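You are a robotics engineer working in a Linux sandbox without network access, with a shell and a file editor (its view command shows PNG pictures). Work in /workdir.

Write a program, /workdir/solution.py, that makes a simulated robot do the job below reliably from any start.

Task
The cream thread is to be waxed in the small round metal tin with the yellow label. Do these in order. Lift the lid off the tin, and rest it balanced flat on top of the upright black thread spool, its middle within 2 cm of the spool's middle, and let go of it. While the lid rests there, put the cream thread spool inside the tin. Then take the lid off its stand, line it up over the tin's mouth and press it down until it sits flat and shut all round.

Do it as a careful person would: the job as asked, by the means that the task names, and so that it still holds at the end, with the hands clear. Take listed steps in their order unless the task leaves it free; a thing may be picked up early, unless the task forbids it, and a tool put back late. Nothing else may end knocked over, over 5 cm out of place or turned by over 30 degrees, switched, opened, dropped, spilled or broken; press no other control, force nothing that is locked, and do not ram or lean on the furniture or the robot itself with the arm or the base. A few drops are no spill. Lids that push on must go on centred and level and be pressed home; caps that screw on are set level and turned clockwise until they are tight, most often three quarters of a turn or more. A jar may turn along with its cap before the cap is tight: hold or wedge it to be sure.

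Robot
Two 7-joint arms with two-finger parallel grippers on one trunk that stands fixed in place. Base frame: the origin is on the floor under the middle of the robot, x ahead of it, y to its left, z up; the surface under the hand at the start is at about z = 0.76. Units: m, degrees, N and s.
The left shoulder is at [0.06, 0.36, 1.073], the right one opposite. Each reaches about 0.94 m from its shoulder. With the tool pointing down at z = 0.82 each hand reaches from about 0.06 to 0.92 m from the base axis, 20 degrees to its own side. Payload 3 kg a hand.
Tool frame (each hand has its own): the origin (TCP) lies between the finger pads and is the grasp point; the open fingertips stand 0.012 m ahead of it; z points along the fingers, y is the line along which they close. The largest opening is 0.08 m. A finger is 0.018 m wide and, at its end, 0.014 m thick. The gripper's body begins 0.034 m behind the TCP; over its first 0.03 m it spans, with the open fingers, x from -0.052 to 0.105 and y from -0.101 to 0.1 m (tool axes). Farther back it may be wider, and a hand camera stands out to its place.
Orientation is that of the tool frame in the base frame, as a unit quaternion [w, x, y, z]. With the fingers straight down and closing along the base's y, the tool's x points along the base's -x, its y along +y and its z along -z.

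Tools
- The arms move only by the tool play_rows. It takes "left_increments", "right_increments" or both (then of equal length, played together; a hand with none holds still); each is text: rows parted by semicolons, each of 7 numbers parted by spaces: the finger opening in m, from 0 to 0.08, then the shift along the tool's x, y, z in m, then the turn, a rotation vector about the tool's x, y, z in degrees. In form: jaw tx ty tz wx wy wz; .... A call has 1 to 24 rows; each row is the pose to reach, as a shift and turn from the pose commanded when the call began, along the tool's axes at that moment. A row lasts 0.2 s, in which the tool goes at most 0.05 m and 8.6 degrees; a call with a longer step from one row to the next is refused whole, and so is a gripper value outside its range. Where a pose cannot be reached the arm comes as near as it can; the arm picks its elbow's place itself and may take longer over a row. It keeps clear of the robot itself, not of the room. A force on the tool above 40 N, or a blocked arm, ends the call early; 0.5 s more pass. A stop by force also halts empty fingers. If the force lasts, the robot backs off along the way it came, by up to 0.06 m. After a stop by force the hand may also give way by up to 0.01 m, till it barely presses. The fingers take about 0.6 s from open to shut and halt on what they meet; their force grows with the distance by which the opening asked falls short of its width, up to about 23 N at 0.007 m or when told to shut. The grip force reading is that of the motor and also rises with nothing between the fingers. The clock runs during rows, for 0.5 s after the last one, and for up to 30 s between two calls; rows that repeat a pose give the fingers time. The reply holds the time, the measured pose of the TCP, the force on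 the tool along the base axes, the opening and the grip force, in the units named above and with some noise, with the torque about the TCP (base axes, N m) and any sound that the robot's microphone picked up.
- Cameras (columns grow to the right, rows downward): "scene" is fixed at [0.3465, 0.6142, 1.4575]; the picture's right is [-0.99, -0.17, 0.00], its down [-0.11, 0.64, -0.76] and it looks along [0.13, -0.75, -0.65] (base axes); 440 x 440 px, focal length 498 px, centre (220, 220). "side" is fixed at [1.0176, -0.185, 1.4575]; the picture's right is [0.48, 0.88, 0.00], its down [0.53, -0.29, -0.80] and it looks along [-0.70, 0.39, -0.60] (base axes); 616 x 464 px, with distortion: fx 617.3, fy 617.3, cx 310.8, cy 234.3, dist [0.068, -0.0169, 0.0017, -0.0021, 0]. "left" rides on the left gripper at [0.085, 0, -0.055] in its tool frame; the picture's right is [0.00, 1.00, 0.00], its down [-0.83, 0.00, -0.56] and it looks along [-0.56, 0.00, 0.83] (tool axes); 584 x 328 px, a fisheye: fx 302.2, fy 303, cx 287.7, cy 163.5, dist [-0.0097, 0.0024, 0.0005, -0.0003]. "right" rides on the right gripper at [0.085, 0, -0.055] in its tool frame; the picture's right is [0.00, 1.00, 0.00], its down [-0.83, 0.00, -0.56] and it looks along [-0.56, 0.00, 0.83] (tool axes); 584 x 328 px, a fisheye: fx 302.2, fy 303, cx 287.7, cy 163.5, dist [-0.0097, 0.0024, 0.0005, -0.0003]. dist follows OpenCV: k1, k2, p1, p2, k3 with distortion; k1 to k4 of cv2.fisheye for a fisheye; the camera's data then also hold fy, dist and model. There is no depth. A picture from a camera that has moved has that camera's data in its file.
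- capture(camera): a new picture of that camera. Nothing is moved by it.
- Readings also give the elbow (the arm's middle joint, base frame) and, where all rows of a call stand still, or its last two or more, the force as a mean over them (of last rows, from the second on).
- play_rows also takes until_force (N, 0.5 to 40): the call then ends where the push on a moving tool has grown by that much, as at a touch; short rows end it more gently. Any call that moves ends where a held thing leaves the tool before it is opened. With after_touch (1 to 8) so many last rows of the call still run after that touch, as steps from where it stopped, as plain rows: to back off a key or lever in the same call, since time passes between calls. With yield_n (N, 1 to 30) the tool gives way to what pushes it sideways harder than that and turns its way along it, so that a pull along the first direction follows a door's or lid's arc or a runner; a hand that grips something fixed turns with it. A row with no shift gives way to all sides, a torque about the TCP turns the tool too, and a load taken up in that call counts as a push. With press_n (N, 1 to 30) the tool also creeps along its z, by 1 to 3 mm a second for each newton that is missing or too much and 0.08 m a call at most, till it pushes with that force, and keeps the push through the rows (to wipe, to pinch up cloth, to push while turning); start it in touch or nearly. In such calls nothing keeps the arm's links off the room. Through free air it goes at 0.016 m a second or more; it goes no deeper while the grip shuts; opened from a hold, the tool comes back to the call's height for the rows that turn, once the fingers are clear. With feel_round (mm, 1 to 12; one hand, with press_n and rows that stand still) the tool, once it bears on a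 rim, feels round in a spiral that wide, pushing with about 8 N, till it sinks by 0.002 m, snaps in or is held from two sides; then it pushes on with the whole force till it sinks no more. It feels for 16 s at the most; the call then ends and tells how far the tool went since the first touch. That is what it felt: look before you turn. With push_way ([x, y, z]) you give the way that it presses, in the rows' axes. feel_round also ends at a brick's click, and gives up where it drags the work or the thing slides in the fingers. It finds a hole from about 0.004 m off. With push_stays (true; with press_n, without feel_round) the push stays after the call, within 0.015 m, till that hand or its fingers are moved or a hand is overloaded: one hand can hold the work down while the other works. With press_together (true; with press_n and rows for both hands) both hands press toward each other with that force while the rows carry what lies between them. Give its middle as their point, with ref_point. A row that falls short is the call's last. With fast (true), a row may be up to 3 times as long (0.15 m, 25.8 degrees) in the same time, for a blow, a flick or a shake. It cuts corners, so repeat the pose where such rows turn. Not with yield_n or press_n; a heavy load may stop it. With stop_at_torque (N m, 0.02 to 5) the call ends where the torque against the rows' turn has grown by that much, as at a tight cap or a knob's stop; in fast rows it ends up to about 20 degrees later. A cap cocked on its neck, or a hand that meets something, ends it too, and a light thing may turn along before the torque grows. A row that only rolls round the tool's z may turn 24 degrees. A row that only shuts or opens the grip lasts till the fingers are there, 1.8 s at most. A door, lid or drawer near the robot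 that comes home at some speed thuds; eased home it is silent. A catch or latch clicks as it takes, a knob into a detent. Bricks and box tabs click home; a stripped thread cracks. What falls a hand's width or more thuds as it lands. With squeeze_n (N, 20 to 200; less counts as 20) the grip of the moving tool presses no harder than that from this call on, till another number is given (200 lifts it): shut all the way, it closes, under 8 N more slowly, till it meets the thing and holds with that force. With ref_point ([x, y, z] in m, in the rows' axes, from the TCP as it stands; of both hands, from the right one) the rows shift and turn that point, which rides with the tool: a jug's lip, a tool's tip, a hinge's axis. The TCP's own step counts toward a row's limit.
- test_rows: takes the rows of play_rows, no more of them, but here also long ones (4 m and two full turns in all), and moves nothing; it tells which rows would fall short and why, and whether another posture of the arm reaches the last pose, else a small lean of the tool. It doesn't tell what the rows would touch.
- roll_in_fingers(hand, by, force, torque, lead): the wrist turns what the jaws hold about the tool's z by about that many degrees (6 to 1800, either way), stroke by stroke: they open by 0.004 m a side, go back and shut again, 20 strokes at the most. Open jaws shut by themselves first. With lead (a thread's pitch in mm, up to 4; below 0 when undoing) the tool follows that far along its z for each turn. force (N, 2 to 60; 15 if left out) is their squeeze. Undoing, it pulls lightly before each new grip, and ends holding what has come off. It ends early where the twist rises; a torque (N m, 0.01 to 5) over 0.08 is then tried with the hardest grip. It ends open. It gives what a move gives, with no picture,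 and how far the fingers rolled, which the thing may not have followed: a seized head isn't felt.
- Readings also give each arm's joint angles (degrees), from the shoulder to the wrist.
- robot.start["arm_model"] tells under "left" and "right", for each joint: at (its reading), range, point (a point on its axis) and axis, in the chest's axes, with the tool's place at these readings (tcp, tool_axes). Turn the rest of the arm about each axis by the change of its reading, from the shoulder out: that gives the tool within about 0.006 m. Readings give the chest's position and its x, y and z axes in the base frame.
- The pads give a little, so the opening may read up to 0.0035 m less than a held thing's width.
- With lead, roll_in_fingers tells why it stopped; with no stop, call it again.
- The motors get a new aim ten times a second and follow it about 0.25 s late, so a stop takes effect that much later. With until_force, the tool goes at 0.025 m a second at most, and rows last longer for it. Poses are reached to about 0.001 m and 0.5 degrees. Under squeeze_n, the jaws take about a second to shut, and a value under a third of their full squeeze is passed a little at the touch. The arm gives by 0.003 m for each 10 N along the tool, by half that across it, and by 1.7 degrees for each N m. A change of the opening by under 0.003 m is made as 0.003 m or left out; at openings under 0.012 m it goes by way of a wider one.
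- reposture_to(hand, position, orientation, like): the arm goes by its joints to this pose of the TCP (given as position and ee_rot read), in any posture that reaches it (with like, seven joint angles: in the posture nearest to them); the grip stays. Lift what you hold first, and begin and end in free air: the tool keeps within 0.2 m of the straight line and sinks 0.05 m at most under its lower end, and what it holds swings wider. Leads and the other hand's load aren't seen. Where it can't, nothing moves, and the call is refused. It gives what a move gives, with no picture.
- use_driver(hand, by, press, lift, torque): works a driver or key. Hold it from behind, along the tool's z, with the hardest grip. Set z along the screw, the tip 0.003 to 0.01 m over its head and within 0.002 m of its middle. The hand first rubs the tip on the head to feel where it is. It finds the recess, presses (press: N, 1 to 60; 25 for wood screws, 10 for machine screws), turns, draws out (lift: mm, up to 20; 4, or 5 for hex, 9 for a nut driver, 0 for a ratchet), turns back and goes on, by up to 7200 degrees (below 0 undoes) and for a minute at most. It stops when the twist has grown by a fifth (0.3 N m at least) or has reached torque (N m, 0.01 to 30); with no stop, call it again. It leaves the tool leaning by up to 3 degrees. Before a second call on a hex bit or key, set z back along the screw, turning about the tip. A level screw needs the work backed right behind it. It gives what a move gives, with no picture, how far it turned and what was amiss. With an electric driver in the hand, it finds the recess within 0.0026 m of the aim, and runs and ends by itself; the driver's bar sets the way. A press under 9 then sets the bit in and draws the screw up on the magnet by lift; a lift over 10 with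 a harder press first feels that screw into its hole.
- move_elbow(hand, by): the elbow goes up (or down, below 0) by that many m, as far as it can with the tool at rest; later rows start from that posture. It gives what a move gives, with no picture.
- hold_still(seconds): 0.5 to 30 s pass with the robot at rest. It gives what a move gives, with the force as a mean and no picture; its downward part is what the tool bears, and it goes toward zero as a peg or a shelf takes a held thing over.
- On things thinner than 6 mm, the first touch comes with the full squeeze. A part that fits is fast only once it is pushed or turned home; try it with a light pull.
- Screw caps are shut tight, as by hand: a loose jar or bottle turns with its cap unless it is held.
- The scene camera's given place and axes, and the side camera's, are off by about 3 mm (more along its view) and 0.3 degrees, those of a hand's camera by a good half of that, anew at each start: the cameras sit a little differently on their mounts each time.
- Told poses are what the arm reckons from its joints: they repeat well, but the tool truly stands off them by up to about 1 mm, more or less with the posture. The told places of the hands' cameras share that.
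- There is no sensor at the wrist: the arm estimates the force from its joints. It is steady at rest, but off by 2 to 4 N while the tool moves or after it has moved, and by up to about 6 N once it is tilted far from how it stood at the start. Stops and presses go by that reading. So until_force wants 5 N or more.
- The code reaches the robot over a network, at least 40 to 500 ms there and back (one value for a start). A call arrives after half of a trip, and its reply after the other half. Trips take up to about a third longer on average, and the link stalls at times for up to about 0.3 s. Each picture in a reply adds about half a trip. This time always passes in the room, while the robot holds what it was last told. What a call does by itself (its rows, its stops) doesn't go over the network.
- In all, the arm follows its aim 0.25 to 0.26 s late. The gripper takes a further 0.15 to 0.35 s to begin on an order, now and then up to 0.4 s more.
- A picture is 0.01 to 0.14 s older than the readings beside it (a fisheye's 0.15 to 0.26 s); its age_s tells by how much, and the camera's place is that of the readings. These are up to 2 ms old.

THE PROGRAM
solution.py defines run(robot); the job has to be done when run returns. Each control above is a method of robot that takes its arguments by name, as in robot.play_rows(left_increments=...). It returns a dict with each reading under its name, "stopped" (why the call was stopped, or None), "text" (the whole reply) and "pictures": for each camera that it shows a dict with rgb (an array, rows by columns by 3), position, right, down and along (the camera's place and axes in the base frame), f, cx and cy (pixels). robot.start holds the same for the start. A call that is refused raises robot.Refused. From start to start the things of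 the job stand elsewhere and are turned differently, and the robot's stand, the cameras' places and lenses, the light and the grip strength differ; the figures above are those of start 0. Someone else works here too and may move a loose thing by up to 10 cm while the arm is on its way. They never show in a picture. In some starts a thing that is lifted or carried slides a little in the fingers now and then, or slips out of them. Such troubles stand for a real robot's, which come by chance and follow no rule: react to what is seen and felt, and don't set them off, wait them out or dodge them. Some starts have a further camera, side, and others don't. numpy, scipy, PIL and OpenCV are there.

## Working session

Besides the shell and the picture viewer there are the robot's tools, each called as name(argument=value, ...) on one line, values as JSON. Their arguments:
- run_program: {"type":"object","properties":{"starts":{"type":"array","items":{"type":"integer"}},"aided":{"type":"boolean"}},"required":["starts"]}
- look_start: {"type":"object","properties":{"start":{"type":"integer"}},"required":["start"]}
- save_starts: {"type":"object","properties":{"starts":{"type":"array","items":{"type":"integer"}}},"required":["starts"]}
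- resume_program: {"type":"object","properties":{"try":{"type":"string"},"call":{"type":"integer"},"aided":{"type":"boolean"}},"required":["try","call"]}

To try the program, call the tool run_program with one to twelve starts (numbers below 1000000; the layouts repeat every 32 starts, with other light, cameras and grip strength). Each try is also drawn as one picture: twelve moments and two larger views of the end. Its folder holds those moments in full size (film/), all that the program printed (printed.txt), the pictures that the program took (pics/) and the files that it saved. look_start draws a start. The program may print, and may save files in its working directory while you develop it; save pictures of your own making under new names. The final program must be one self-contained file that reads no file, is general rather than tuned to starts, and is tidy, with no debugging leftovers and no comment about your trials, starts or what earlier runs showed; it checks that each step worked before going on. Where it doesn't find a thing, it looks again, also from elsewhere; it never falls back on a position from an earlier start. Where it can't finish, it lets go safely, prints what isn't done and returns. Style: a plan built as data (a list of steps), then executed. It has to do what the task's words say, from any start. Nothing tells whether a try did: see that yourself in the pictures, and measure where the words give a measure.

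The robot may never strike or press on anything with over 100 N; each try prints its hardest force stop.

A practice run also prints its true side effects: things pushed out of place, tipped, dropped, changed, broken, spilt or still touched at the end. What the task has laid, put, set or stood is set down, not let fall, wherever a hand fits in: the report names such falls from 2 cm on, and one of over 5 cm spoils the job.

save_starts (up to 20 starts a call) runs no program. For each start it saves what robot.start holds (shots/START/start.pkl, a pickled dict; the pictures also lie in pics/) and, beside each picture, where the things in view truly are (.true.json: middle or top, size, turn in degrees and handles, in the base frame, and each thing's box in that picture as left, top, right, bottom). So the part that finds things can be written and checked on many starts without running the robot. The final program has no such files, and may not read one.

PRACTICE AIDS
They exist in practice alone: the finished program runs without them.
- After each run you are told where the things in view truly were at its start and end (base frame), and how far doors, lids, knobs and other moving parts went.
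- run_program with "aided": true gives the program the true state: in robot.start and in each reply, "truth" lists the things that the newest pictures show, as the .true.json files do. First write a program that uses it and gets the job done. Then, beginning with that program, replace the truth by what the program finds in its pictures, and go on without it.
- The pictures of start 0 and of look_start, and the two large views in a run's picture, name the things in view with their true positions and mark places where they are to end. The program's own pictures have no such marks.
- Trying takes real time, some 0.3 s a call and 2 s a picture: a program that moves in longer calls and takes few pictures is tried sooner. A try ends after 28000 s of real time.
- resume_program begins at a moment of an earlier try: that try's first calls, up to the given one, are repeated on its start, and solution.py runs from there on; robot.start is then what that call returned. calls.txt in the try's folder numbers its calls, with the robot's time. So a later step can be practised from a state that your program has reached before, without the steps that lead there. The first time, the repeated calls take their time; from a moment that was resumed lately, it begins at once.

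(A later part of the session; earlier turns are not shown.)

run_program(starts=[189,190,191,217,207,211,244,192,193,196,208,216])

```text
start 189: the program ran to its end; ended at 276 s after 210 calls; force stops 1, the hardest at 40 N; side effects: none; picture: runs/058_start189/film.png
truly, at the start (base frame, m): small wax polish tin middle [0.301, 0.006, 0.795], turned 158.0 degrees; lid middle [0.301, 0.006, 0.833], turned 158.0 degrees; thread spool middle [0.368, 0.214, 0.781], turned -79.0 degrees; thread spool middle [0.409, -0.147, 0.781], turned 88.0 degrees; barred wing feather middle [0.619, 0.286, 0.764], turned -21.0 degrees; speckled pheasant feather middle [0.641, 0.297, 0.763], turned -11.0 degrees; tan downy feather middle [0.646, 0.312, 0.764], turned -12.0 degrees; grey goose feather middle [0.677, 0.311, 0.762], turned 39.0 degrees; small pointed feather middle [0.708, 0.279, 0.761], turned -127.0 degrees; small mottled feather middle [0.69, 0.302, 0.76], turned 26.0 degrees; grey down feather middle [0.697, 0.323, 0.764], turned -51.0 degrees; small rust feather middle [0.709, 0.299, 0.76], turned -41.0 degrees; white goose feather middle [0.63, 0.104, 0.77], turned -1.0 degrees; short quill rail middle [0.657, 0.38, 0.762], turned -92.0 degrees; tin scrap dish middle [0.53, -0.22, 0.772], turned -90.0 degrees; white soaking dish middle [0.545, -0.08, 0.78], turned -90.0 degrees
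truly, at the end (base frame, m): small wax polish tin middle [0.302, 0.004, 0.795], turned 159.0 degrees; lid middle [0.302, 0.004, 0.833], turned 156.0 degrees; thread spool middle [0.367, 0.213, 0.781], turned -79.0 degrees; thread spool middle [0.301, 0.0, 0.785], turned 87.0 degrees; vice screw middle [0.57, -0.447, 0.812], turned to 0.0 degrees (shut 0.0, open 1440.0); vice jaw middle [0.57, -0.368, 0.815], slid to 0.0 (shut 0.0, open 0.012); dark grey feather middle [0.533, 0.39, 0.763], turned 65.0 degrees; thread spool middle [0.34, 0.3, 0.781], turned -90.0 degrees; thick quill rail middle [0.581, 0.435, 0.762], turned -112.0 degrees; pencil middle [0.575, 0.675, 0.764], turned 3.0 degrees; small spotted feather middle [0.61, 0.425, 0.763], turned 6.0 degrees; pointed clear quill tube middle [0.64, 0.468, 0.762], turned -92.0 degrees; straight long quill middle [0.63, 0.402, 0.763], turned 2.0 degrees; curved long quill middle [0.65, 0.441, 0.762], turned -4.0 degrees; plywood gluing jig middle [0.545, 0.785, 0.765], turned -90.0 degrees
truly, parts that move: vice screw turns from 0 (shut) to 1440 (open) degrees: 0 at the start, 0 to 0 on the way, 0 at the end; vice jaw slides from 0 (shut) to 12 (open) mm: 0 at the start, 0 to 0 on the way, 0 at the end
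done: find and gauge the tin
done: pull the lid loose
done: rest the lid on the black spool
done: put the cream spool in the tin
done: lay the lid on the tin
done: press the lid shut
done: take the hands away

start 190: the program ran to its end; ended at 429 s after 328 calls; force stops 0; side effects: none; picture: runs/058_start190/film.png
truly, at the start (base frame, m): small wax polish tin middle [0.309, -0.062, 0.795], turned 102.0 degrees; lid middle [0.309, -0.062, 0.833], turned 102.0 degrees; thread spool middle [0.447, 0.261, 0.781], turned -63.0 degrees; thread spool middle [0.441, 0.115, 0.781], turned 49.0 degrees; lamp shade middle [0.862, 0.213, 1.183], turned to -0.0 degrees (shut 0.0, open 50.0); vice jaw middle [0.57, -0.318, 0.815], slid to 0.0 (shut 0.0, open 0.012); white goose feather middle [0.63, 0.154, 0.77], turned -1.0 degrees; barred wing feather middle [0.619, 0.336, 0.764], turned -21.0 degrees; barred tail feather middle [0.634, 0.113, 0.77], turned 0.0 degrees; tin scrap dish middle [0.53, -0.17, 0.772], turned -90.0 degrees; waste quill stub middle [0.512, -0.178, 0.766], turned -105.0 degrees; waste quill stub middle [0.536, -0.178, 0.766], turned -81.0 degrees; waste quill stub middle [0.524, -0.162, 0.766], turned -93.0 degrees; long feather tray middle [0.63, 0.115, 0.77], turned -90.0 degrees; waste quill stub middle [0.548, -0.162, 0.766], turned -69.0 degrees; speckled pheasant feather middle [0.641, 0.347, 0.763], turned -11.0 degrees
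truly, at the end (base frame, m): small wax polish tin middle [0.308, -0.063, 0.795], turned 102.0 degrees; lid middle [0.308, -0.063, 0.833], turned 11.0 degrees; thread spool middle [0.447, 0.261, 0.781], turned -63.0 degrees; thread spool middle [0.313, -0.055, 0.785], turned 99.0 degrees; thread spool middle [0.34, 0.35, 0.781], turned -90.0 degrees; vice screw middle [0.57, -0.397, 0.812], turned to 0.0 degrees (shut 0.0, open 1440.0); dark grey feather middle [0.533, 0.44, 0.763], turned 65.0 degrees; thick quill rail middle [0.581, 0.485, 0.762], turned -112.0 degrees; vice jaw middle [0.57, -0.318, 0.815], slid to 0.0 (shut 0.0, open 0.012); small spotted feather middle [0.61, 0.475, 0.763], turned 6.0 degrees; straight long quill middle [0.63, 0.452, 0.763], turned 2.0 degrees; pointed clear quill tube middle [0.64, 0.518, 0.762], turned -92.0 degrees; pencil middle [0.575, 0.725, 0.764], turned 3.0 degrees; curved long quill middle [0.65, 0.491, 0.762], turned -4.0 degrees; short quill rail middle [0.657, 0.43, 0.762], turned -92.0 degrees; tan downy feather middle [0.646, 0.362, 0.764], turned -12.0 degrees
truly, parts that move: lamp shade turns from 0 (shut) to 50 (open) degrees: -0 at the start, -0 to -0 on the way, -0 at the end; vice jaw slides from 0 (shut) to 12 (open) mm: 0 at the start, 0 to 0 on the way, 0 at the end; vice screw turns from 0 (shut) to 1440 (open) degrees: 0 at the start, 0 to 0 on the way, 0 at the end
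done: find and gauge the tin
done: pull the lid loose
rest the lid on the black spool: the lid has slipped out of the fingers
rest the lid on the black spool: the right hand was stopped: stopped in row 16 (right hand): the force on the tool changed by as much as was asked; the commanded pose now lies on the row's line, as far along as the tool got
done: rest the lid on the black spool
put the cream spool in the tin: the cream is no longer where it was
done: put the cream spool in the tin
lay the lid on the tin: the lid has slipped out of the fingers
done: lay the lid on the tin
done: press the lid shut
done: take the hands away

start 191: the program ran to its end; ended at 293 s after 226 calls; force stops 0; side effects: none; picture: runs/058_start191/film.png
truly, at the start (base frame, m): small wax polish tin middle [0.409, 0.068, 0.795], turned -111.0 degrees; lid middle [0.409, 0.068, 0.833], turned -111.0 degrees; thread spool middle [0.423, 0.271, 0.781], turned 24.0 degrees; thread spool middle [0.389, -0.072, 0.781], turned 50.0 degrees; thread spool middle [0.34, 0.35, 0.781], turned -90.0 degrees; white soaking dish middle [0.545, -0.03, 0.78], turned -90.0 degrees; barred wing feather middle [0.619, 0.336, 0.764], turned -21.0 degrees; waste quill stub middle [0.524, -0.162, 0.766], turned -93.0 degrees; waste quill stub middle [0.512, -0.178, 0.766], turned -105.0 degrees; white goose feather middle [0.63, 0.154, 0.77], turned -1.0 degrees; tan downy feather middle [0.645, 0.362, 0.764], turned -12.0 degrees; tin scrap dish middle [0.53, -0.17, 0.772], turned -90.0 degrees; speckled pheasant feather middle [0.641, 0.347, 0.763], turned -11.0 degrees; dark grey feather middle [0.532, 0.44, 0.763], turned 65.0 degrees; waste quill stub middle [0.548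, -0.162, 0.766], turned -69.0 degrees; waste quill stub middle [0.536, -0.178, 0.766], turned -81.0 degrees
truly, at the end (base frame, m): small wax polish tin middle [0.409, 0.068, 0.795], turned -111.0 degrees; lid middle [0.409, 0.068, 0.833], turned -110.0 degrees; thread spool middle [0.422, 0.27, 0.781], turned 24.0 degrees; thread spool middle [0.409, 0.068, 0.785], turned 47.0 degrees; thread spool middle [0.34, 0.35, 0.781], turned -90.0 degrees; vice screw middle [0.57, -0.397, 0.812], turned to 0.0 degrees (shut 0.0, open 1440.0); dark grey feather middle [0.532, 0.44, 0.763], turned 65.0 degrees; thick quill rail middle [0.581, 0.485, 0.762], turned -112.0 degrees; vice jaw middle [0.57, -0.318, 0.815], slid to 0.0 (shut 0.0, open 0.012); small spotted feather middle [0.61, 0.475, 0.763], turned 6.0 degrees; straight long quill middle [0.63, 0.452, 0.763], turned 2.0 degrees; pointed clear quill tube middle [0.64, 0.518, 0.762], turned -92.0 degrees; pencil middle [0.575, 0.725, 0.764], turned 3.0 degrees; curved long quill middle [0.65, 0.491, 0.762], turned -4.0 degrees; thin clear quill tube middle [0.642, 0.449, 0.761], turned -54.0 degrees; short quill rail middle [0.657, 0.43, 0.762], turned -92.0 degrees
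truly, parts that move: vice screw turns from 0 (shut) to 1440 (open) degrees: 0 at the start, 0 to 0 on the way, 0 at the end; vice jaw slides from 0 (shut) to 12 (open) mm: 0 at the start, 0 to 0 on the way, 0 at the end
done: find and gauge the tin
done: pull the lid loose
done: rest the lid on the black spool
put the cream spool in the tin: the cream spool is not in the grip
put the cream spool in the tin: the cream has moved
done: put the cream spool in the tin
done: lay the lid on the tin
done: press the lid shut
done: take the hands away

start 217: the program ran to its end; ended at 283 s after 203 calls; force stops 0; side effects: none; picture: runs/058_start217/film.png
truly, at the start (base frame, m): small wax polish tin middle [0.365, -0.24, 0.795], turned 102.0 degrees; lid middle [0.365, -0.24, 0.833], turned 102.0 degrees; thread spool middle [0.451, 0.155, 0.781], turned 23.0 degrees; thread spool middle [0.38, -0.135, 0.781], turned 137.0 degrees; vice jaw middle [0.57, -0.418, 0.815], slid to 0.0 (shut 0.0, open 0.012); vice screw middle [0.57, -0.497, 0.812], turned to 0.0 degrees (shut 0.0, open 1440.0); waste quill stub middle [0.512, -0.278, 0.766], turned -105.0 degrees; waste quill stub middle [0.536, -0.278, 0.766], turned -81.0 degrees; tin scrap dish middle [0.53, -0.27, 0.772], turned -90.0 degrees; waste quill stub middle [0.524, -0.262, 0.766], turned -93.0 degrees; waste quill stub middle [0.548, -0.262, 0.766], turned -69.0 degrees; wooden stirring stick middle [0.645, -0.315, 0.761], turned -98.0 degrees; sanding disc middle [0.782, -0.35, 0.835], turned to 0.0 degrees (shut 0.0, open 360.0); white soaking dish middle [0.545, -0.13, 0.78], turned -90.0 degrees; barred tail feather middle [0.634, 0.013, 0.77], turned 0.0 degrees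; long feather tray middle [0.63, 0.015, 0.77], turned -90.0 degrees
truly, at the end (base frame, m): small wax polish tin middle [0.365, -0.242, 0.795], turned 103.0 degrees; lid middle [0.365, -0.242, 0.833], turned 104.0 degrees; thread spool middle [0.451, 0.155, 0.781], turned 23.0 degrees; thread spool middle [0.365, -0.243, 0.785], turned 98.0 degrees; vice screw middle [0.57, -0.497, 0.812], turned to 0.0 degrees (shut 0.0, open 1440.0); vice jaw middle [0.57, -0.418, 0.815], slid to 0.0 (shut 0.0, open 0.012); dark grey feather middle [0.532, 0.34, 0.763], turned 65.0 degrees; thick quill rail middle [0.581, 0.385, 0.762], turned -112.0 degrees; thread spool middle [0.34, 0.25, 0.781], turned -90.0 degrees; pointed clear quill tube middle [0.64, 0.418, 0.762], turned -92.0 degrees; small spotted feather middle [0.61, 0.375, 0.763], turned 6.0 degrees; tin scrap dish middle [0.53, -0.27, 0.772], turned -90.0 degrees; curved long quill middle [0.65, 0.391, 0.762], turned -4.0 degrees; straight long quill middle [0.63, 0.352, 0.763], turned 2.0 degrees
truly, parts that move: vice jaw slides from 0 (shut) to 12 (open) mm: 0 at the start, 0 to 0 on the way, 0 at the end; vice screw turns from 0 (shut) to 1440 (open) degrees: 0 at the start, 0 to 0 on the way, 0 at the end; sanding disc turns from 0 (shut) to 360 (open) degrees: 0 at the start, 0 to 0 on the way, 0 at the end
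done: find and gauge the tin
done: pull the lid loose
done: rest the lid on the black spool
done: put the cream spool in the tin
done: lay the lid on the tin
done: press the lid shut
done: take the hands away

start 207: the program ran to its end; ended at 311 s after 214 calls; force stops 0; side effects: none; picture: runs/058_start207/film.png
truly, at the start (base frame, m): small wax polish tin middle [0.659, -0.178, 0.795], turned 31.0 degrees; lid middle [0.659, -0.178, 0.833], turned 31.0 degrees; thread spool middle [0.805, 0.276, 0.781], turned 41.0 degrees; thread spool middle [0.778, -0.007, 0.781], turned 6.0 degrees; thread spool middle [0.69, 0.35, 0.781], turned -90.0 degrees; white soaking dish middle [0.895, -0.03, 0.78], turned -90.0 degrees
truly, at the end (base frame, m): small wax polish tin middle [0.658, -0.178, 0.795], turned 31.0 degrees; lid middle [0.658, -0.178, 0.833], turned 33.0 degrees; thread spool middle [0.805, 0.276, 0.781], turned 42.0 degrees; thread spool middle [0.659, -0.179, 0.785], turned 56.0 degrees
truly, parts that move: vice jaw slides from 0 (shut) to 12 (open) mm: 0 at the start, 0 to 0 on the way, 0 at the end; vice screw turns from 0 (shut) to 1440 (open) degrees: 0 at the start, 0 to 0 on the way, 0 at the end
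done: find and gauge the tin
done: pull the lid loose
done: rest the lid on the black spool
done: put the cream spool in the tin
done: lay the lid on the tin
done: press the lid shut
done: take the hands away

start 211: the program ran to its end; ended at 274 s after 213 calls; force stops 0; side effects: none; picture: runs/058_start211/film.png
truly, at the start (base frame, m): small wax polish tin middle [0.704, -0.08, 0.795], turned 155.0 degrees; lid middle [0.704, -0.08, 0.833], turned 155.0 degrees; thread spool middle [0.847, 0.085, 0.781], turned 163.0 degrees; thread spool middle [0.823, -0.131, 0.781], turned -143.0 degrees; thread spool middle [0.79, 0.25, 0.781], turned -90.0 degrees
truly, at the end (base frame, m): small wax polish tin middle [0.703, -0.079, 0.795], turned 151.0 degrees; lid middle [0.703, -0.079, 0.833], turned 147.0 degrees; thread spool middle [0.846, 0.084, 0.781], turned 163.0 degrees; thread spool middle [0.702, -0.078, 0.785], turned -82.0 degrees
truly, parts that move: vice jaw slides from 0 (shut) to 12 (open) mm: 0 at the start, 0 to 0 on the way, 0 at the end
done: find and gauge the tin
done: pull the lid loose
done: rest the lid on the black spool
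done: put the cream spool in the tin
done: lay the lid on the tin
done: press the lid shut
done: take the hands away

start 244: the program ran to its end; ended at 324 s after 215 calls; force stops 0; side effects: none; picture: runs/058_start244/film.png
truly, at the start (base frame, m): small wax polish tin middle [0.242, -0.089, 0.795], turned -11.0 degrees; lid middle [0.242, -0.089, 0.833], turned -11.0 degrees; thread spool middle [0.375, 0.207, 0.781], turned -154.0 degrees; thread spool middle [0.455, -0.144, 0.781], turned -2.0 degrees; lamp shade middle [0.862, 0.163, 1.183], turned to -0.0 degrees (shut 0.0, open 50.0); barred wing feather middle [0.619, 0.286, 0.764], turned -21.0 degrees; speckled pheasant feather middle [0.641, 0.297, 0.763], turned -11.0 degrees; vice jaw middle [0.57, -0.368, 0.815], slid to 0.0 (shut 0.0, open 0.012); tiny grey feather middle [0.687, 0.276, 0.76], turned 52.0 degrees; white goose feather middle [0.63, 0.104, 0.77], turned -1.0 degrees; small pointed feather middle [0.708, 0.279, 0.761], turned -127.0 degrees; tan downy feather middle [0.646, 0.312, 0.764], turned -12.0 degrees; small mottled feather middle [0.69, 0.302, 0.76], turned 26.0 degrees; grey goose feather middle [0.677, 0.311, 0.762], turned 39.0 degrees; small rust feather middle [0.709, 0.299, 0.76], turned -41.0 degrees; grey down feather middle [0.697, 0.323, 0.764], turned -51.0 degrees
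truly, at the end (base frame, m): small wax polish tin middle [0.241, -0.09, 0.795], turned -11.0 degrees; lid middle [0.241, -0.09, 0.833], turned 7.0 degrees; thread spool middle [0.375, 0.207, 0.781], turned -153.0 degrees; thread spool middle [0.241, -0.09, 0.785], turned -5.0 degrees; vice screw middle [0.57, -0.447, 0.812], turned to 0.0 degrees (shut 0.0, open 1440.0); vice jaw middle [0.57, -0.368, 0.815], slid to 0.0 (shut 0.0, open 0.012); dark grey feather middle [0.533, 0.39, 0.763], turned 65.0 degrees; thread spool middle [0.34, 0.3, 0.781], turned -90.0 degrees; thick quill rail middle [0.581, 0.435, 0.762], turned -112.0 degrees; pencil middle [0.575, 0.675, 0.764], turned 3.0 degrees; small spotted feather middle [0.61, 0.425, 0.763], turned 6.0 degrees; straight long quill middle [0.63, 0.402, 0.763], turned 2.0 degrees; curved long quill middle [0.65, 0.441, 0.762], turned -4.0 degrees; plywood gluing jig middle [0.545, 0.785, 0.765], turned -90.0 degrees
truly, parts that move: lamp shade turns from 0 (shut) to 50 (open) degrees: -0 at the start, -0 to -0 on the way, -0 at the end; vice jaw slides from 0 (shut) to 12 (open) mm: 0 at the start, 0 to 0 on the way, 0 at the end; vice screw turns from 0 (shut) to 1440 (open) degrees: 0 at the start, 0 to 0 on the way, 0 at the end
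done: find and gauge the tin
done: pull the lid loose
done: rest the lid on the black spool
put the cream spool in the tin: the cream spool is not in the grip
put the cream spool in the tin: the cream has moved
done: put the cream spool in the tin
done: lay the lid on the tin
done: press the lid shut
done: take the hands away

start 192: the program ran to its end; ended at 329 s after 232 calls; force stops 0; side effects: none; picture: runs/058_start192/film.png
truly, at the start (base frame, m): small wax polish tin middle [0.462, 0.019, 0.795], turned -79.0 degrees; lid middle [0.462, 0.019, 0.833], turned -79.0 degrees; thread spool middle [0.451, 0.139, 0.781], turned 149.0 degrees; thread spool middle [0.457, -0.058, 0.781], turned -164.0 degrees; vice jaw middle [0.62, -0.318, 0.815], slid to 0.0 (shut 0.0, open 0.012); barred wing feather middle [0.669, 0.336, 0.764], turned -21.0 degrees; thread spool middle [0.39, 0.35, 0.781], turned -90.0 degrees; tin scrap dish middle [0.58, -0.17, 0.772], turned -90.0 degrees; waste quill stub middle [0.598, -0.162, 0.766], turned -69.0 degrees; waste quill stub middle [0.574, -0.162, 0.766], turned -93.0 degrees; waste quill stub middle [0.586, -0.178, 0.766], turned -81.0 degrees; waste quill stub middle [0.562, -0.178, 0.766], turned -105.0 degrees; tan downy feather middle [0.696, 0.362, 0.764], turned -12.0 degrees; speckled pheasant feather middle [0.691, 0.347, 0.763], turned -11.0 degrees; sanding block middle [0.705, -0.11, 0.776], turned -80.0 degrees; white soaking dish middle [0.595, -0.03, 0.78], turned -90.0 degrees
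truly, at the end (base frame, m): small wax polish tin middle [0.462, 0.018, 0.795], turned -79.0 degrees; lid middle [0.462, 0.018, 0.833], turned -79.0 degrees; thread spool middle [0.451, 0.139, 0.781], turned 149.0 degrees; thread spool middle [0.462, 0.017, 0.785], turned -170.0 degrees; thread spool middle [0.39, 0.35, 0.781], turned -90.0 degrees; vice screw middle [0.62, -0.397, 0.812], turned to 0.0 degrees (shut 0.0, open 1440.0); dark grey feather middle [0.583, 0.44, 0.763], turned 65.0 degrees; thick quill rail middle [0.631, 0.485, 0.762], turned -112.0 degrees; vice jaw middle [0.62, -0.318, 0.815], slid to 0.0 (shut 0.0, open 0.012); small spotted feather middle [0.66, 0.475, 0.763], turned 6.0 degrees; pencil middle [0.625, 0.725, 0.764], turned 3.0 degrees; straight long quill middle [0.68, 0.452, 0.763], turned 2.0 degrees; pointed clear quill tube middle [0.69, 0.518, 0.762], turned -92.0 degrees
truly, parts that move: vice jaw slides from 0 (shut) to 12 (open) mm: 0 at the start, 0 to 0 on the way, 0 at the end; vice screw turns from 0 (shut) to 1440 (open) degrees: 0 at the start, 0 to 0 on the way, 0 at the end
done: find and gauge the tin
done: pull the lid loose
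done: rest the lid on the black spool
put the cream spool in the tin: the left hand was stopped: stopped in row 12 (left hand): the force on the tool changed by as much as was asked; the commanded pose now lies on the row's line, as far along as the tool got
put the cream spool in the tin: the cream has moved
done: put the cream spool in the tin
done: lay the lid on the tin
done: press the lid shut
done: take the hands away

start 193: the program ran to its end; ended at 342 s after 240 calls; force stops 0; side effects: none; picture: runs/058_start193/film.png
truly, at the start (base frame, m): small wax polish tin middle [0.38, -0.211, 0.795], turned -99.0 degrees; lid middle [0.38, -0.211, 0.833], turned -99.0 degrees; thread spool middle [0.357, 0.024, 0.781], turned 55.0 degrees; thread spool middle [0.45, -0.117, 0.781], turned 77.0 degrees; vice screw middle [0.57, -0.497, 0.812], turned to 0.0 degrees (shut 0.0, open 1440.0); vice jaw middle [0.57, -0.418, 0.815], slid to 0.0 (shut 0.0, open 0.012); barred tail feather middle [0.634, 0.013, 0.77], turned 0.0 degrees; black-tipped feather middle [0.638, -0.026, 0.769], turned 1.0 degrees; long feather tray middle [0.63, 0.015, 0.77], turned -90.0 degrees; white goose feather middle [0.63, 0.054, 0.77], turned -1.0 degrees; white soaking dish middle [0.545, -0.13, 0.78], turned -90.0 degrees; art brush middle [0.67, -0.08, 0.765], turned -2.0 degrees; brown stain pot middle [0.77, -0.12, 0.781], turned -90.0 degrees; sanding block middle [0.655, -0.21, 0.776], turned -80.0 degrees; waste quill stub middle [0.512, -0.278, 0.766], turned -105.0 degrees; waste quill stub middle [0.548, -0.262, 0.766], turned -69.0 degrees
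truly, at the end (base frame, m): small wax polish tin middle [0.38, -0.212, 0.795], turned -99.0 degrees; lid middle [0.38, -0.212, 0.833], turned -100.0 degrees; thread spool middle [0.358, 0.023, 0.781], turned 55.0 degrees; thread spool middle [0.375, -0.213, 0.778], turned 90.0 degrees; vice screw middle [0.57, -0.497, 0.812], turned to 0.0 degrees (shut 0.0, open 1440.0); vice jaw middle [0.57, -0.418, 0.815], slid to 0.0 (shut 0.0, open 0.012); dark grey feather middle [0.532, 0.34, 0.763], turned 65.0 degrees; thick quill rail middle [0.581, 0.385, 0.762], turned -112.0 degrees; thread spool middle [0.34, 0.25, 0.781], turned -90.0 degrees; pointed clear quill tube middle [0.64, 0.418, 0.762], turned -92.0 degrees; waste quill stub middle [0.512, -0.278, 0.766], turned -105.0 degrees; small spotted feather middle [0.61, 0.375, 0.763], turned 6.0 degrees; waste quill stub middle [0.536, -0.278, 0.766], turned -81.0 degrees; tin scrap dish middle [0.53, -0.27, 0.772], turned -90.0 degrees; curved long quill middle [0.65, 0.391, 0.762], turned -4.0 degrees; straight long quill middle [0.63, 0.352, 0.763], turned 2.0 degrees
truly, parts that move: vice screw turns from 0 (shut) to 1440 (open) degrees: 0 at the start, 0 to 0 on the way, 0 at the end; vice jaw slides from 0 (shut) to 12 (open) mm: 0 at the start, 0 to 0 on the way, 0 at the end
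done: find and gauge the tin
done: pull the lid loose
done: rest the lid on the black spool
put the cream spool in the tin: the cream has slipped out of the fingers
put the cream spool in the tin: the left hand was stopped: stopped in row 17 (left hand): the force on the tool changed by as much as was asked; the commanded pose now lies on the row's line, as far along as the tool got
done: put the cream spool in the tin
done: lay the lid on the tin
done: press the lid shut
done: take the hands away

start 196: the program ran to its end; ended at 251 s after 198 calls; force stops 0; side effects: none; picture: runs/058_start196/film.png
truly, at the start (base frame, m): small wax polish tin middle [0.44, 0.01, 0.795], turned -179.0 degrees; lid middle [0.44, 0.01, 0.833], turned -179.0 degrees; thread spool middle [0.654, 0.167, 0.781], turned -104.0 degrees; thread spool middle [0.562, -0.132, 0.781], turned -9.0 degrees; thread spool middle [0.54, 0.3, 0.781], turned -90.0 degrees; tin scrap dish middle [0.73, -0.22, 0.772], turned -90.0 degrees; vice jaw middle [0.77, -0.368, 0.815], slid to 0.0 (shut 0.0, open 0.012); dark grey feather middle [0.732, 0.39, 0.763], turned 65.0 degrees; white soaking dish middle [0.745, -0.08, 0.78], turned -90.0 degrees
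truly, at the end (base frame, m): small wax polish tin middle [0.44, 0.012, 0.795], turned -179.0 degrees; lid middle [0.44, 0.012, 0.833], turned -178.0 degrees; thread spool middle [0.654, 0.167, 0.781], turned -104.0 degrees; thread spool middle [0.439, 0.011, 0.785], turned -9.0 degrees; thread spool middle [0.54, 0.3, 0.781], turned -90.0 degrees
truly, parts that move: vice jaw slides from 0 (shut) to 12 (open) mm: 0 at the start, 0 to 0 on the way, 0 at the end; vice screw turns from 0 (shut) to 1440 (open) degrees: 0 at the start, 0 to 0 on the way, 0 at the end
done: find and gauge the tin
done: pull the lid loose
done: rest the lid on the black spool
done: put the cream spool in the tin
done: lay the lid on the tin
done: press the lid shut
done: take the hands away

start 208: the program ran to its end; ended at 242 s after 188 calls; force stops 0; side effects: none; picture: runs/058_start208/film.png
truly, at the start (base frame, m): small wax polish tin middle [0.553, -0.175, 0.795], turned -176.0 degrees; lid middle [0.553, -0.175, 0.833], turned -176.0 degrees; thread spool middle [0.573, 0.181, 0.781], turned 31.0 degrees; thread spool middle [0.63, -0.161, 0.781], turned -117.0 degrees; vice jaw middle [0.77, -0.368, 0.815], slid to 0.0 (shut 0.0, open 0.012); vice screw middle [0.77, -0.447, 0.812], turned to 0.0 degrees (shut 0.0, open 1440.0); tin scrap dish middle [0.73, -0.22, 0.772], turned -90.0 degrees; waste quill stub middle [0.736, -0.228, 0.766], turned -81.0 degrees; waste quill stub middle [0.724, -0.212, 0.766], turned -93.0 degrees; thread spool middle [0.54, 0.3, 0.781], turned -90.0 degrees; waste quill stub middle [0.748, -0.212, 0.766], turned -69.0 degrees; wooden stirring stick middle [0.845, -0.265, 0.761], turned -98.0 degrees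; white goose feather middle [0.83, 0.104, 0.77], turned -1.0 degrees; barred wing feather middle [0.819, 0.286, 0.764], turned -21.0 degrees; long feather tray middle [0.83, 0.065, 0.77], turned -90.0 degrees; barred tail feather middle [0.834, 0.063, 0.77], turned 0.0 degrees
truly, at the end (base frame, m): small wax polish tin middle [0.552, -0.174, 0.795], turned -177.0 degrees; lid middle [0.552, -0.174, 0.833], turned 169.0 degrees; thread spool middle [0.573, 0.181, 0.781], turned 31.0 degrees; thread spool middle [0.552, -0.174, 0.785], turned -117.0 degrees; thread spool middle [0.54, 0.3, 0.781], turned -90.0 degrees
truly, parts that move: vice jaw slides from 0 (shut) to 12 (open) mm: 0 at the start, 0 to 0 on the way, 0 at the end; vice screw turns from 0 (shut) to 1440 (open) degrees: 0 at the start, 0 to 0 on the way, 0 at the end
done: find and gauge the tin
done: pull the lid loose
done: rest the lid on the black spool
done: put the cream spool in the tin
done: lay the lid on the tin
done: press the lid shut
done: take the hands away

start 216: the program ran to its end; ended at 267 s after 191 calls; force stops 0; side effects: none; picture: runs/058_start216/film.png
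truly, at the start (base frame, m): small wax polish tin middle [0.373, -0.181, 0.795], turned 61.0 degrees; lid middle [0.373, -0.181, 0.833], turned 61.0 degrees; thread spool middle [0.453, 0.126, 0.781], turned -26.0 degrees; thread spool middle [0.456, -0.147, 0.781], turned -1.0 degrees; lamp shade middle [0.862, 0.163, 1.183], turned to -0.0 degrees (shut 0.0, open 50.0); black-tipped feather middle [0.638, 0.024, 0.769], turned 1.0 degrees; barred tail feather middle [0.634, 0.063, 0.77], turned 0.0 degrees; long feather tray middle [0.63, 0.065, 0.77], turned -90.0 degrees; white goose feather middle [0.63, 0.104, 0.77], turned -1.0 degrees; art brush middle [0.67, -0.03, 0.765], turned -2.0 degrees; white soaking dish middle [0.545, -0.08, 0.78], turned -90.0 degrees; brown stain pot middle [0.77, -0.07, 0.781], turned -90.0 degrees; sanding block middle [0.655, -0.16, 0.776], turned -80.0 degrees; vice jaw middle [0.57, -0.368, 0.815], slid to 0.0 (shut 0.0, open 0.012); vice screw middle [0.57, -0.447, 0.812], turned to 0.0 degrees (shut 0.0, open 1440.0); waste quill stub middle [0.548, -0.212, 0.766], turned -69.0 degrees
truly, at the end (base frame, m): small wax polish tin middle [0.373, -0.182, 0.795], turned 61.0 degrees; lid middle [0.373, -0.182, 0.833], turned 58.0 degrees; thread spool middle [0.453, 0.126, 0.781], turned -26.0 degrees; thread spool middle [0.373, -0.183, 0.785], turned -1.0 degrees; vice screw middle [0.57, -0.447, 0.812], turned to 0.0 degrees (shut 0.0, open 1440.0); vice jaw middle [0.57, -0.368, 0.815], slid to 0.0 (shut 0.0, open 0.012); dark grey feather middle [0.532, 0.39, 0.763], turned 65.0 degrees; thread spool middle [0.34, 0.3, 0.781], turned -90.0 degrees; thick quill rail middle [0.581, 0.435, 0.762], turned -112.0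 degrees; pencil middle [0.575, 0.675, 0.764], turned 3.0 degrees; small spotted feather middle [0.61, 0.425, 0.763], turned 6.0 degrees; pointed clear quill tube middle [0.64, 0.468, 0.762], turned -92.0 degrees; straight long quill middle [0.63, 0.402, 0.763], turned 2.0 degrees; curved long quill middle [0.65, 0.441, 0.762], turned -4.0 degrees; plywood gluing jig middle [0.545, 0.785, 0.765], turned -90.0 degrees
truly, parts that move: lamp shade turns from 0 (shut) to 50 (open) degrees: -0 at the start, -0 to -0 on the way, -0 at the end; vice jaw slides from 0 (shut) to 12 (open) mm: 0 at the start, 0 to 0 on the way, 0 at the end; vice screw turns from 0 (shut) to 1440 (open) degrees: 0 at the start, 0 to 0 on the way, 0 at the end; sanding disc turns from 0 (shut) to 360 (open) degrees: 0 at the start, 0 to 0 on the way, 0 at the end
done: find and gauge the tin
done: pull the lid loose
done: rest the lid on the black spool
done: put the cream spool in the tin
done: lay the lid on the tin
done: press the lid shut
done: take the hands away
```

View /workdir/runs/058_start190/film.png

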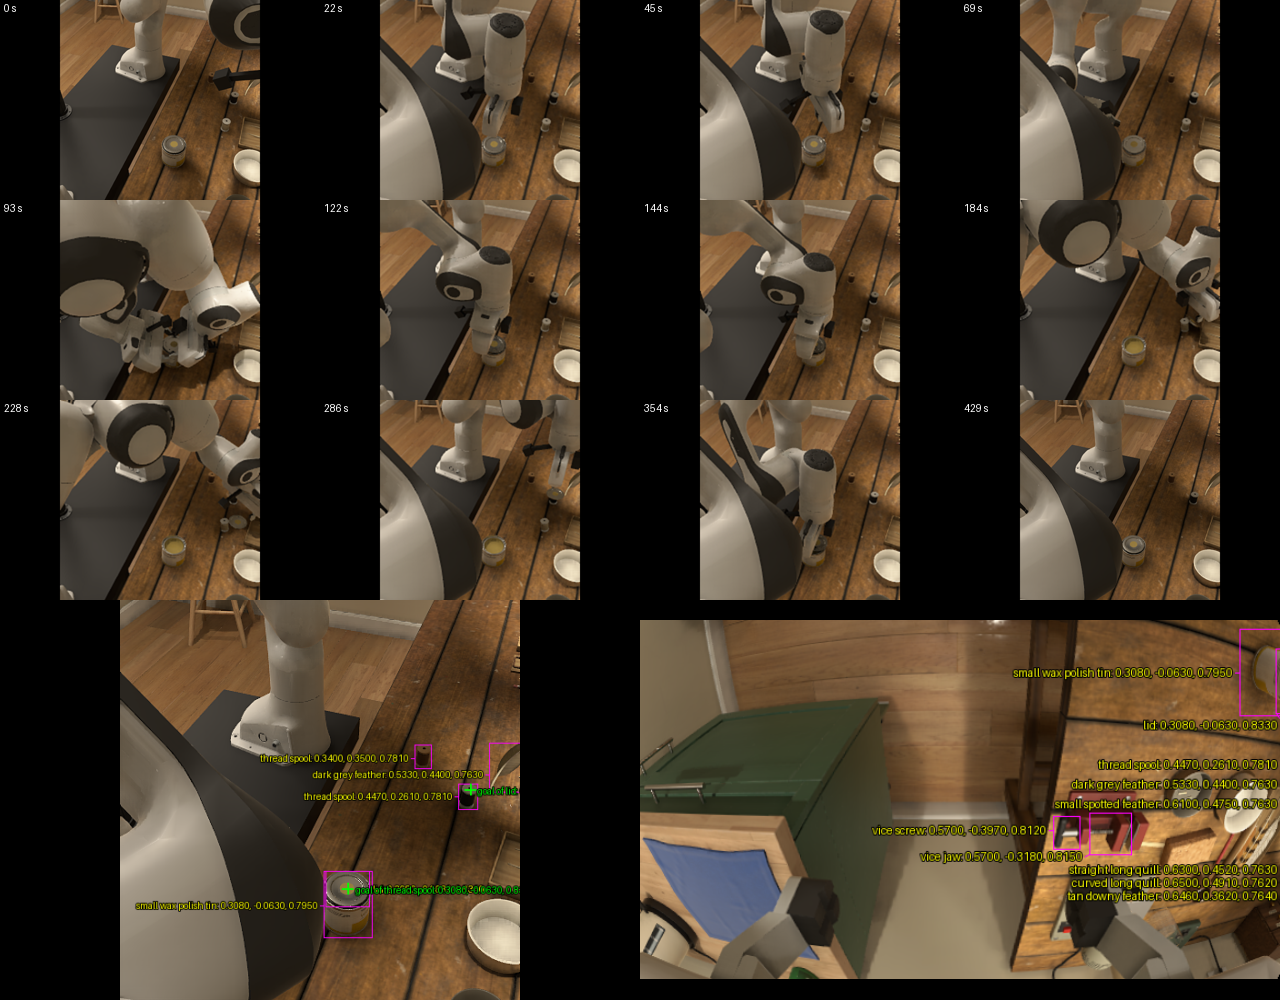

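View /workdir/runs/058_start189/film.png

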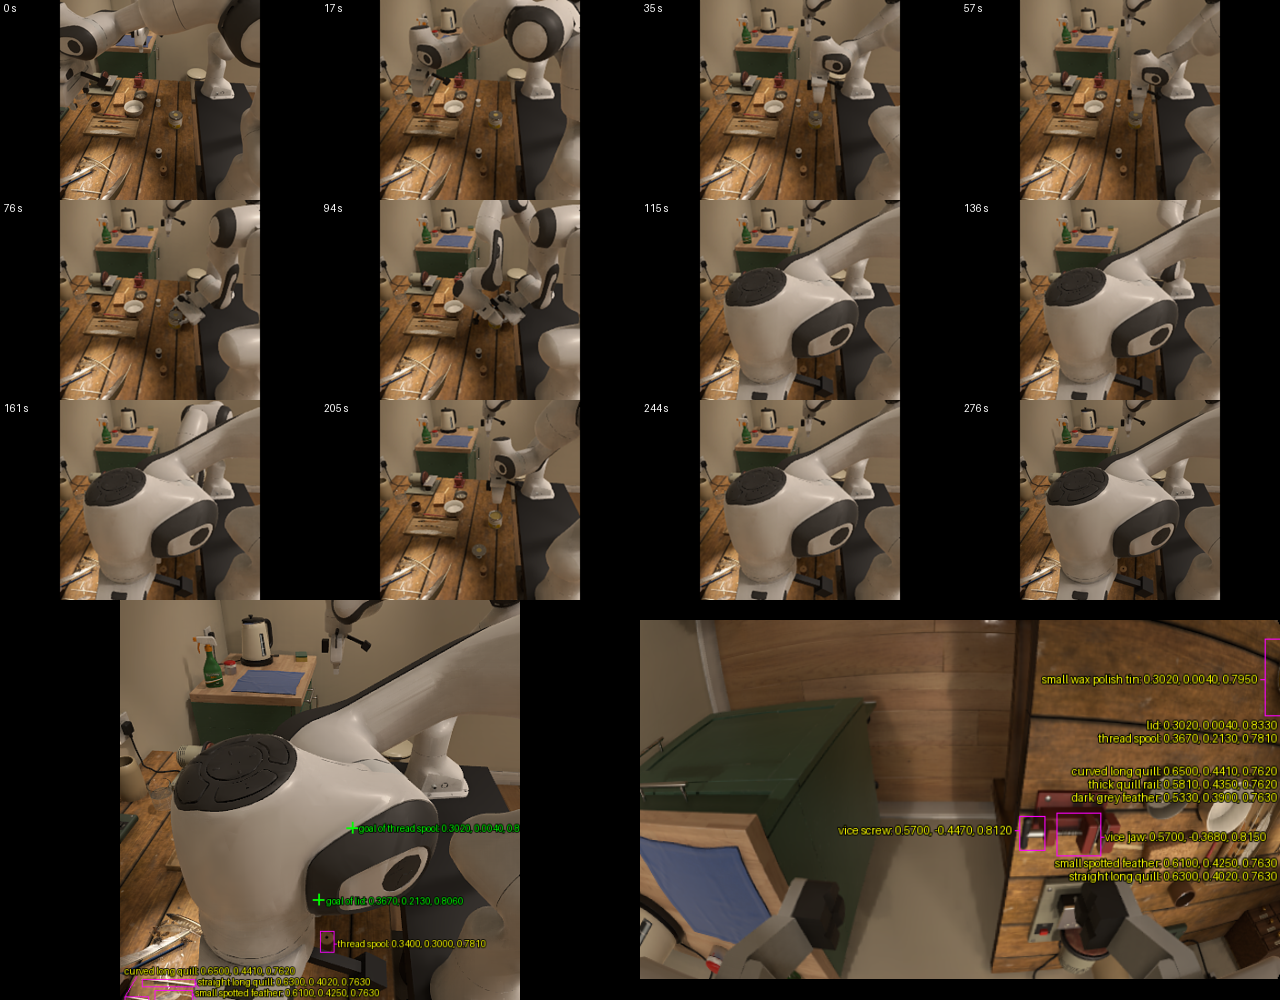

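```bash
cd /workdir && ls runs/058_start189 runs/058_start189/film && grep -n -i "stop" runs/058_start189/calls.txt | cut -c1-260 | head -30
```

```text
runs/058_start189:
calls.txt
film
film.png
pics
printed.txt
solution.py

runs/058_start189/film:
00_0s.png
01_17s.png
02_35s.png
03_57s.png
04_76s.png
05_94s.png
06_115s.png
07_136s.png
08_161s.png
09_205s.png
10_244s.png
11_276s.png
```

```bash
cd /workdir && cut -c1-200 runs/058_start189/calls.txt | head -215; cat runs/058_start189/printed.txt
```

```text
1 2.2 s reposture_to
2 4.7 s reposture_to
3 6.7 s play_rows
4 7.8 s hold_still
5 7.9 s capture
6 10.9 s reposture_to
7 11.7 s play_rows
8 12.8 s hold_still
9 12.9 s capture
10 14.9 s reposture_to
11 15.7 s play_rows
12 16.8 s hold_still
13 16.9 s capture
14 20.9 s reposture_to
15 21.7 s play_rows
16 22.8 s hold_still
17 22.9 s capture
18 24.3 s play_rows
19 25.4 s hold_still
20 25.5 s capture
21 26.6 s play_rows
22 28.6 s play_rows
23 31.3 s play_rows
24 32.3 s play_rows
25 33.6 s play_rows
26 34.8 s play_rows
27 35.7 s reposture_to
28 36.6 s play_rows
29 37.7 s hold_still
30 37.8 s capture
31 39.4 s play_rows
32 40.5 s hold_still
33 40.6 s capture
34 42.5 s play_rows
35 43.6 s hold_still
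36 43.7 s capture
37 45.0 s play_rows
38 46.2 s hold_still
39 46.3 s capture
40 49.4 s play_rows
41 50.5 s hold_still
42 50.7 s capture
43 52.0 s play_rows
44 53.2 s hold_still
45 53.3 s capture
46 55.3 s play_rows
47 56.1 s play_rows
48 57.2 s hold_still
49 57.3 s capture
50 60.8 s play_rows
51 64.2 s reposture_to
52 65.6 s play_rows
53 66.7 s hold_still
54 66.8 s capture
55 68.4 s play_rows
56 69.5 s hold_still
57 69.6 s capture
58 72.5 s play_rows
59 73.6 s hold_still
60 73.7 s capture
61 76.5 s play_rows
62 78.3 s play_rows
63 81.9 s reposture_to
64 83.3 s play_rows
65 84.3 s play_rows
66 85.4 s play_rows
67 86.2 s play_rows
68 88.1 s play_rows
69 89.2 s play_rows
70 90.0 s play_rows
71 92.0 s play_rows
72 92.8 s play_rows
73 93.7 s play_rows
74 95.4 s play_rows
75 97.4 s play_rows
76 98.2 s play_rows
77 99.8 s play_rows
78 100.7 s play_rows
79 102.1 s play_rows
80 103.1 s play_rows
81 106.7 s reposture_to
82 108.6 s play_rows
83 109.8 s play_rows
84 111.2 s play_rows
85 114.9 s reposture_to
86 118.5 s reposture_to
87 119.3 s play_rows
88 120.4 s hold_still
89 120.5 s capture
90 122.0 s play_rows
91 123.1 s hold_still
92 123.2 s capture
93 125.1 s play_rows
94 126.2 s hold_still
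95 126.3 s capture
96 127.5 s play_rows
97 128.7 s hold_still
98 128.8 s capture
99 131.9 s play_rows
100 133.0 s hold_still
101 133.2 s capture
102 134.5 s play_rows
103 135.6 s hold_still
104 135.7 s capture
105 137.7 s play_rows
106 138.5 s play_rows
107 139.6 s hold_still
108 139.7 s capture
109 140.8 s play_rows
110 143.2 s play_rows
111 144.0 s play_rows
112 144.8 s play_rows
113 147.1 s play_rows
114 147.9 s play_rows
115 149.1 s play_rows
116 150.2 s hold_still
117 150.3 s capture
118 152.6 s play_rows
119 153.7 s hold_still
120 153.8 s capture
121 155.3 s play_rows
122 157.5 s play_rows
123 159.8 s play_rows
124 161.0 s play_rows
125 161.8 s play_rows
126 163.4 s play_rows
127 164.4 s play_rows
128 165.4 s play_rows
129 166.6 s hold_still
130 166.7 s capture
131 168.2 s play_rows
132 171.5 s reposture_to
133 174.8 s reposture_to
134 176.2 s play_rows
135 177.3 s hold_still
136 177.4 s capture
137 179.1 s play_rows
138 180.2 s hold_still
139 180.3 s capture
140 181.5 s play_rows
141 184.5 s play_rows
142 186.9 s play_rows
143 188.1 s play_rows
144 189.7 s play_rows
145 190.9 s hold_still
146 191.0 s capture
147 192.0 s play_rows
148 194.6 s play_rows
149 196.6 s play_rows
150 198.4 s play_rows
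151 201.0 s play_rows
152 202.0 s play_rows
153 205.3 s play_rows
154 208.3 s reposture_to
155 211.7 s reposture_to
156 212.5 s play_rows
157 213.6 s hold_still
158 213.7 s capture
159 215.5 s play_rows
160 216.6 s hold_still
161 216.7 s capture
162 218.0 s play_rows
163 220.4 s play_rows
164 221.4 s play_rows
165 222.2 s play_rows
166 224.2 s play_rows
167 225.2 s play_rows
168 226.7 s play_rows
169 227.8 s hold_still
170 227.9 s capture
171 229.5 s play_rows
172 230.3 s play_rows
173 231.1 s play_rows
174 231.9 s play_rows
175 232.8 s play_rows
176 233.6 s play_rows
177 234.4 s play_rows
178 236.0 s play_rows
179 236.8 s play_rows
180 238.0 s play_rows
181 239.1 s hold_still
182 239.2 s capture
183 241.0 s play_rows
184 244.2 s reposture_to
185 247.3 s reposture_to
186 248.1 s play_rows
187 249.2 s hold_still
188 249.3 s capture
189 250.8 s play_rows
190 251.9 s hold_still
191 252.0 s capture
192 253.2 s play_rows
193 255.4 s play_rows
194 256.6 s play_rows
195 257.8 s play_rows
196 258.6 s play_rows
197 260.2 s play_rows
198 261.3 s play_rows
199 262.2 s play_rows
200 263.0 s play_rows
201 264.5 s play_rows
202 265.6 s play_rows
203 266.4 s play_rows
204 267.2 s play_rows
205 268.8 s play_rows
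206 269.9 s play_rows
207 270.7 s play_rows
208 271.9 s play_rows
209 272.9 s play_rows
210 276.0 s reposture_to
done: find and gauge the tin
done: pull the lid loose
done: rest the lid on the black spool
done: put the cream spool in the tin
done: lay the lid on the tin
done: press the lid shut
done: take the hands away
```

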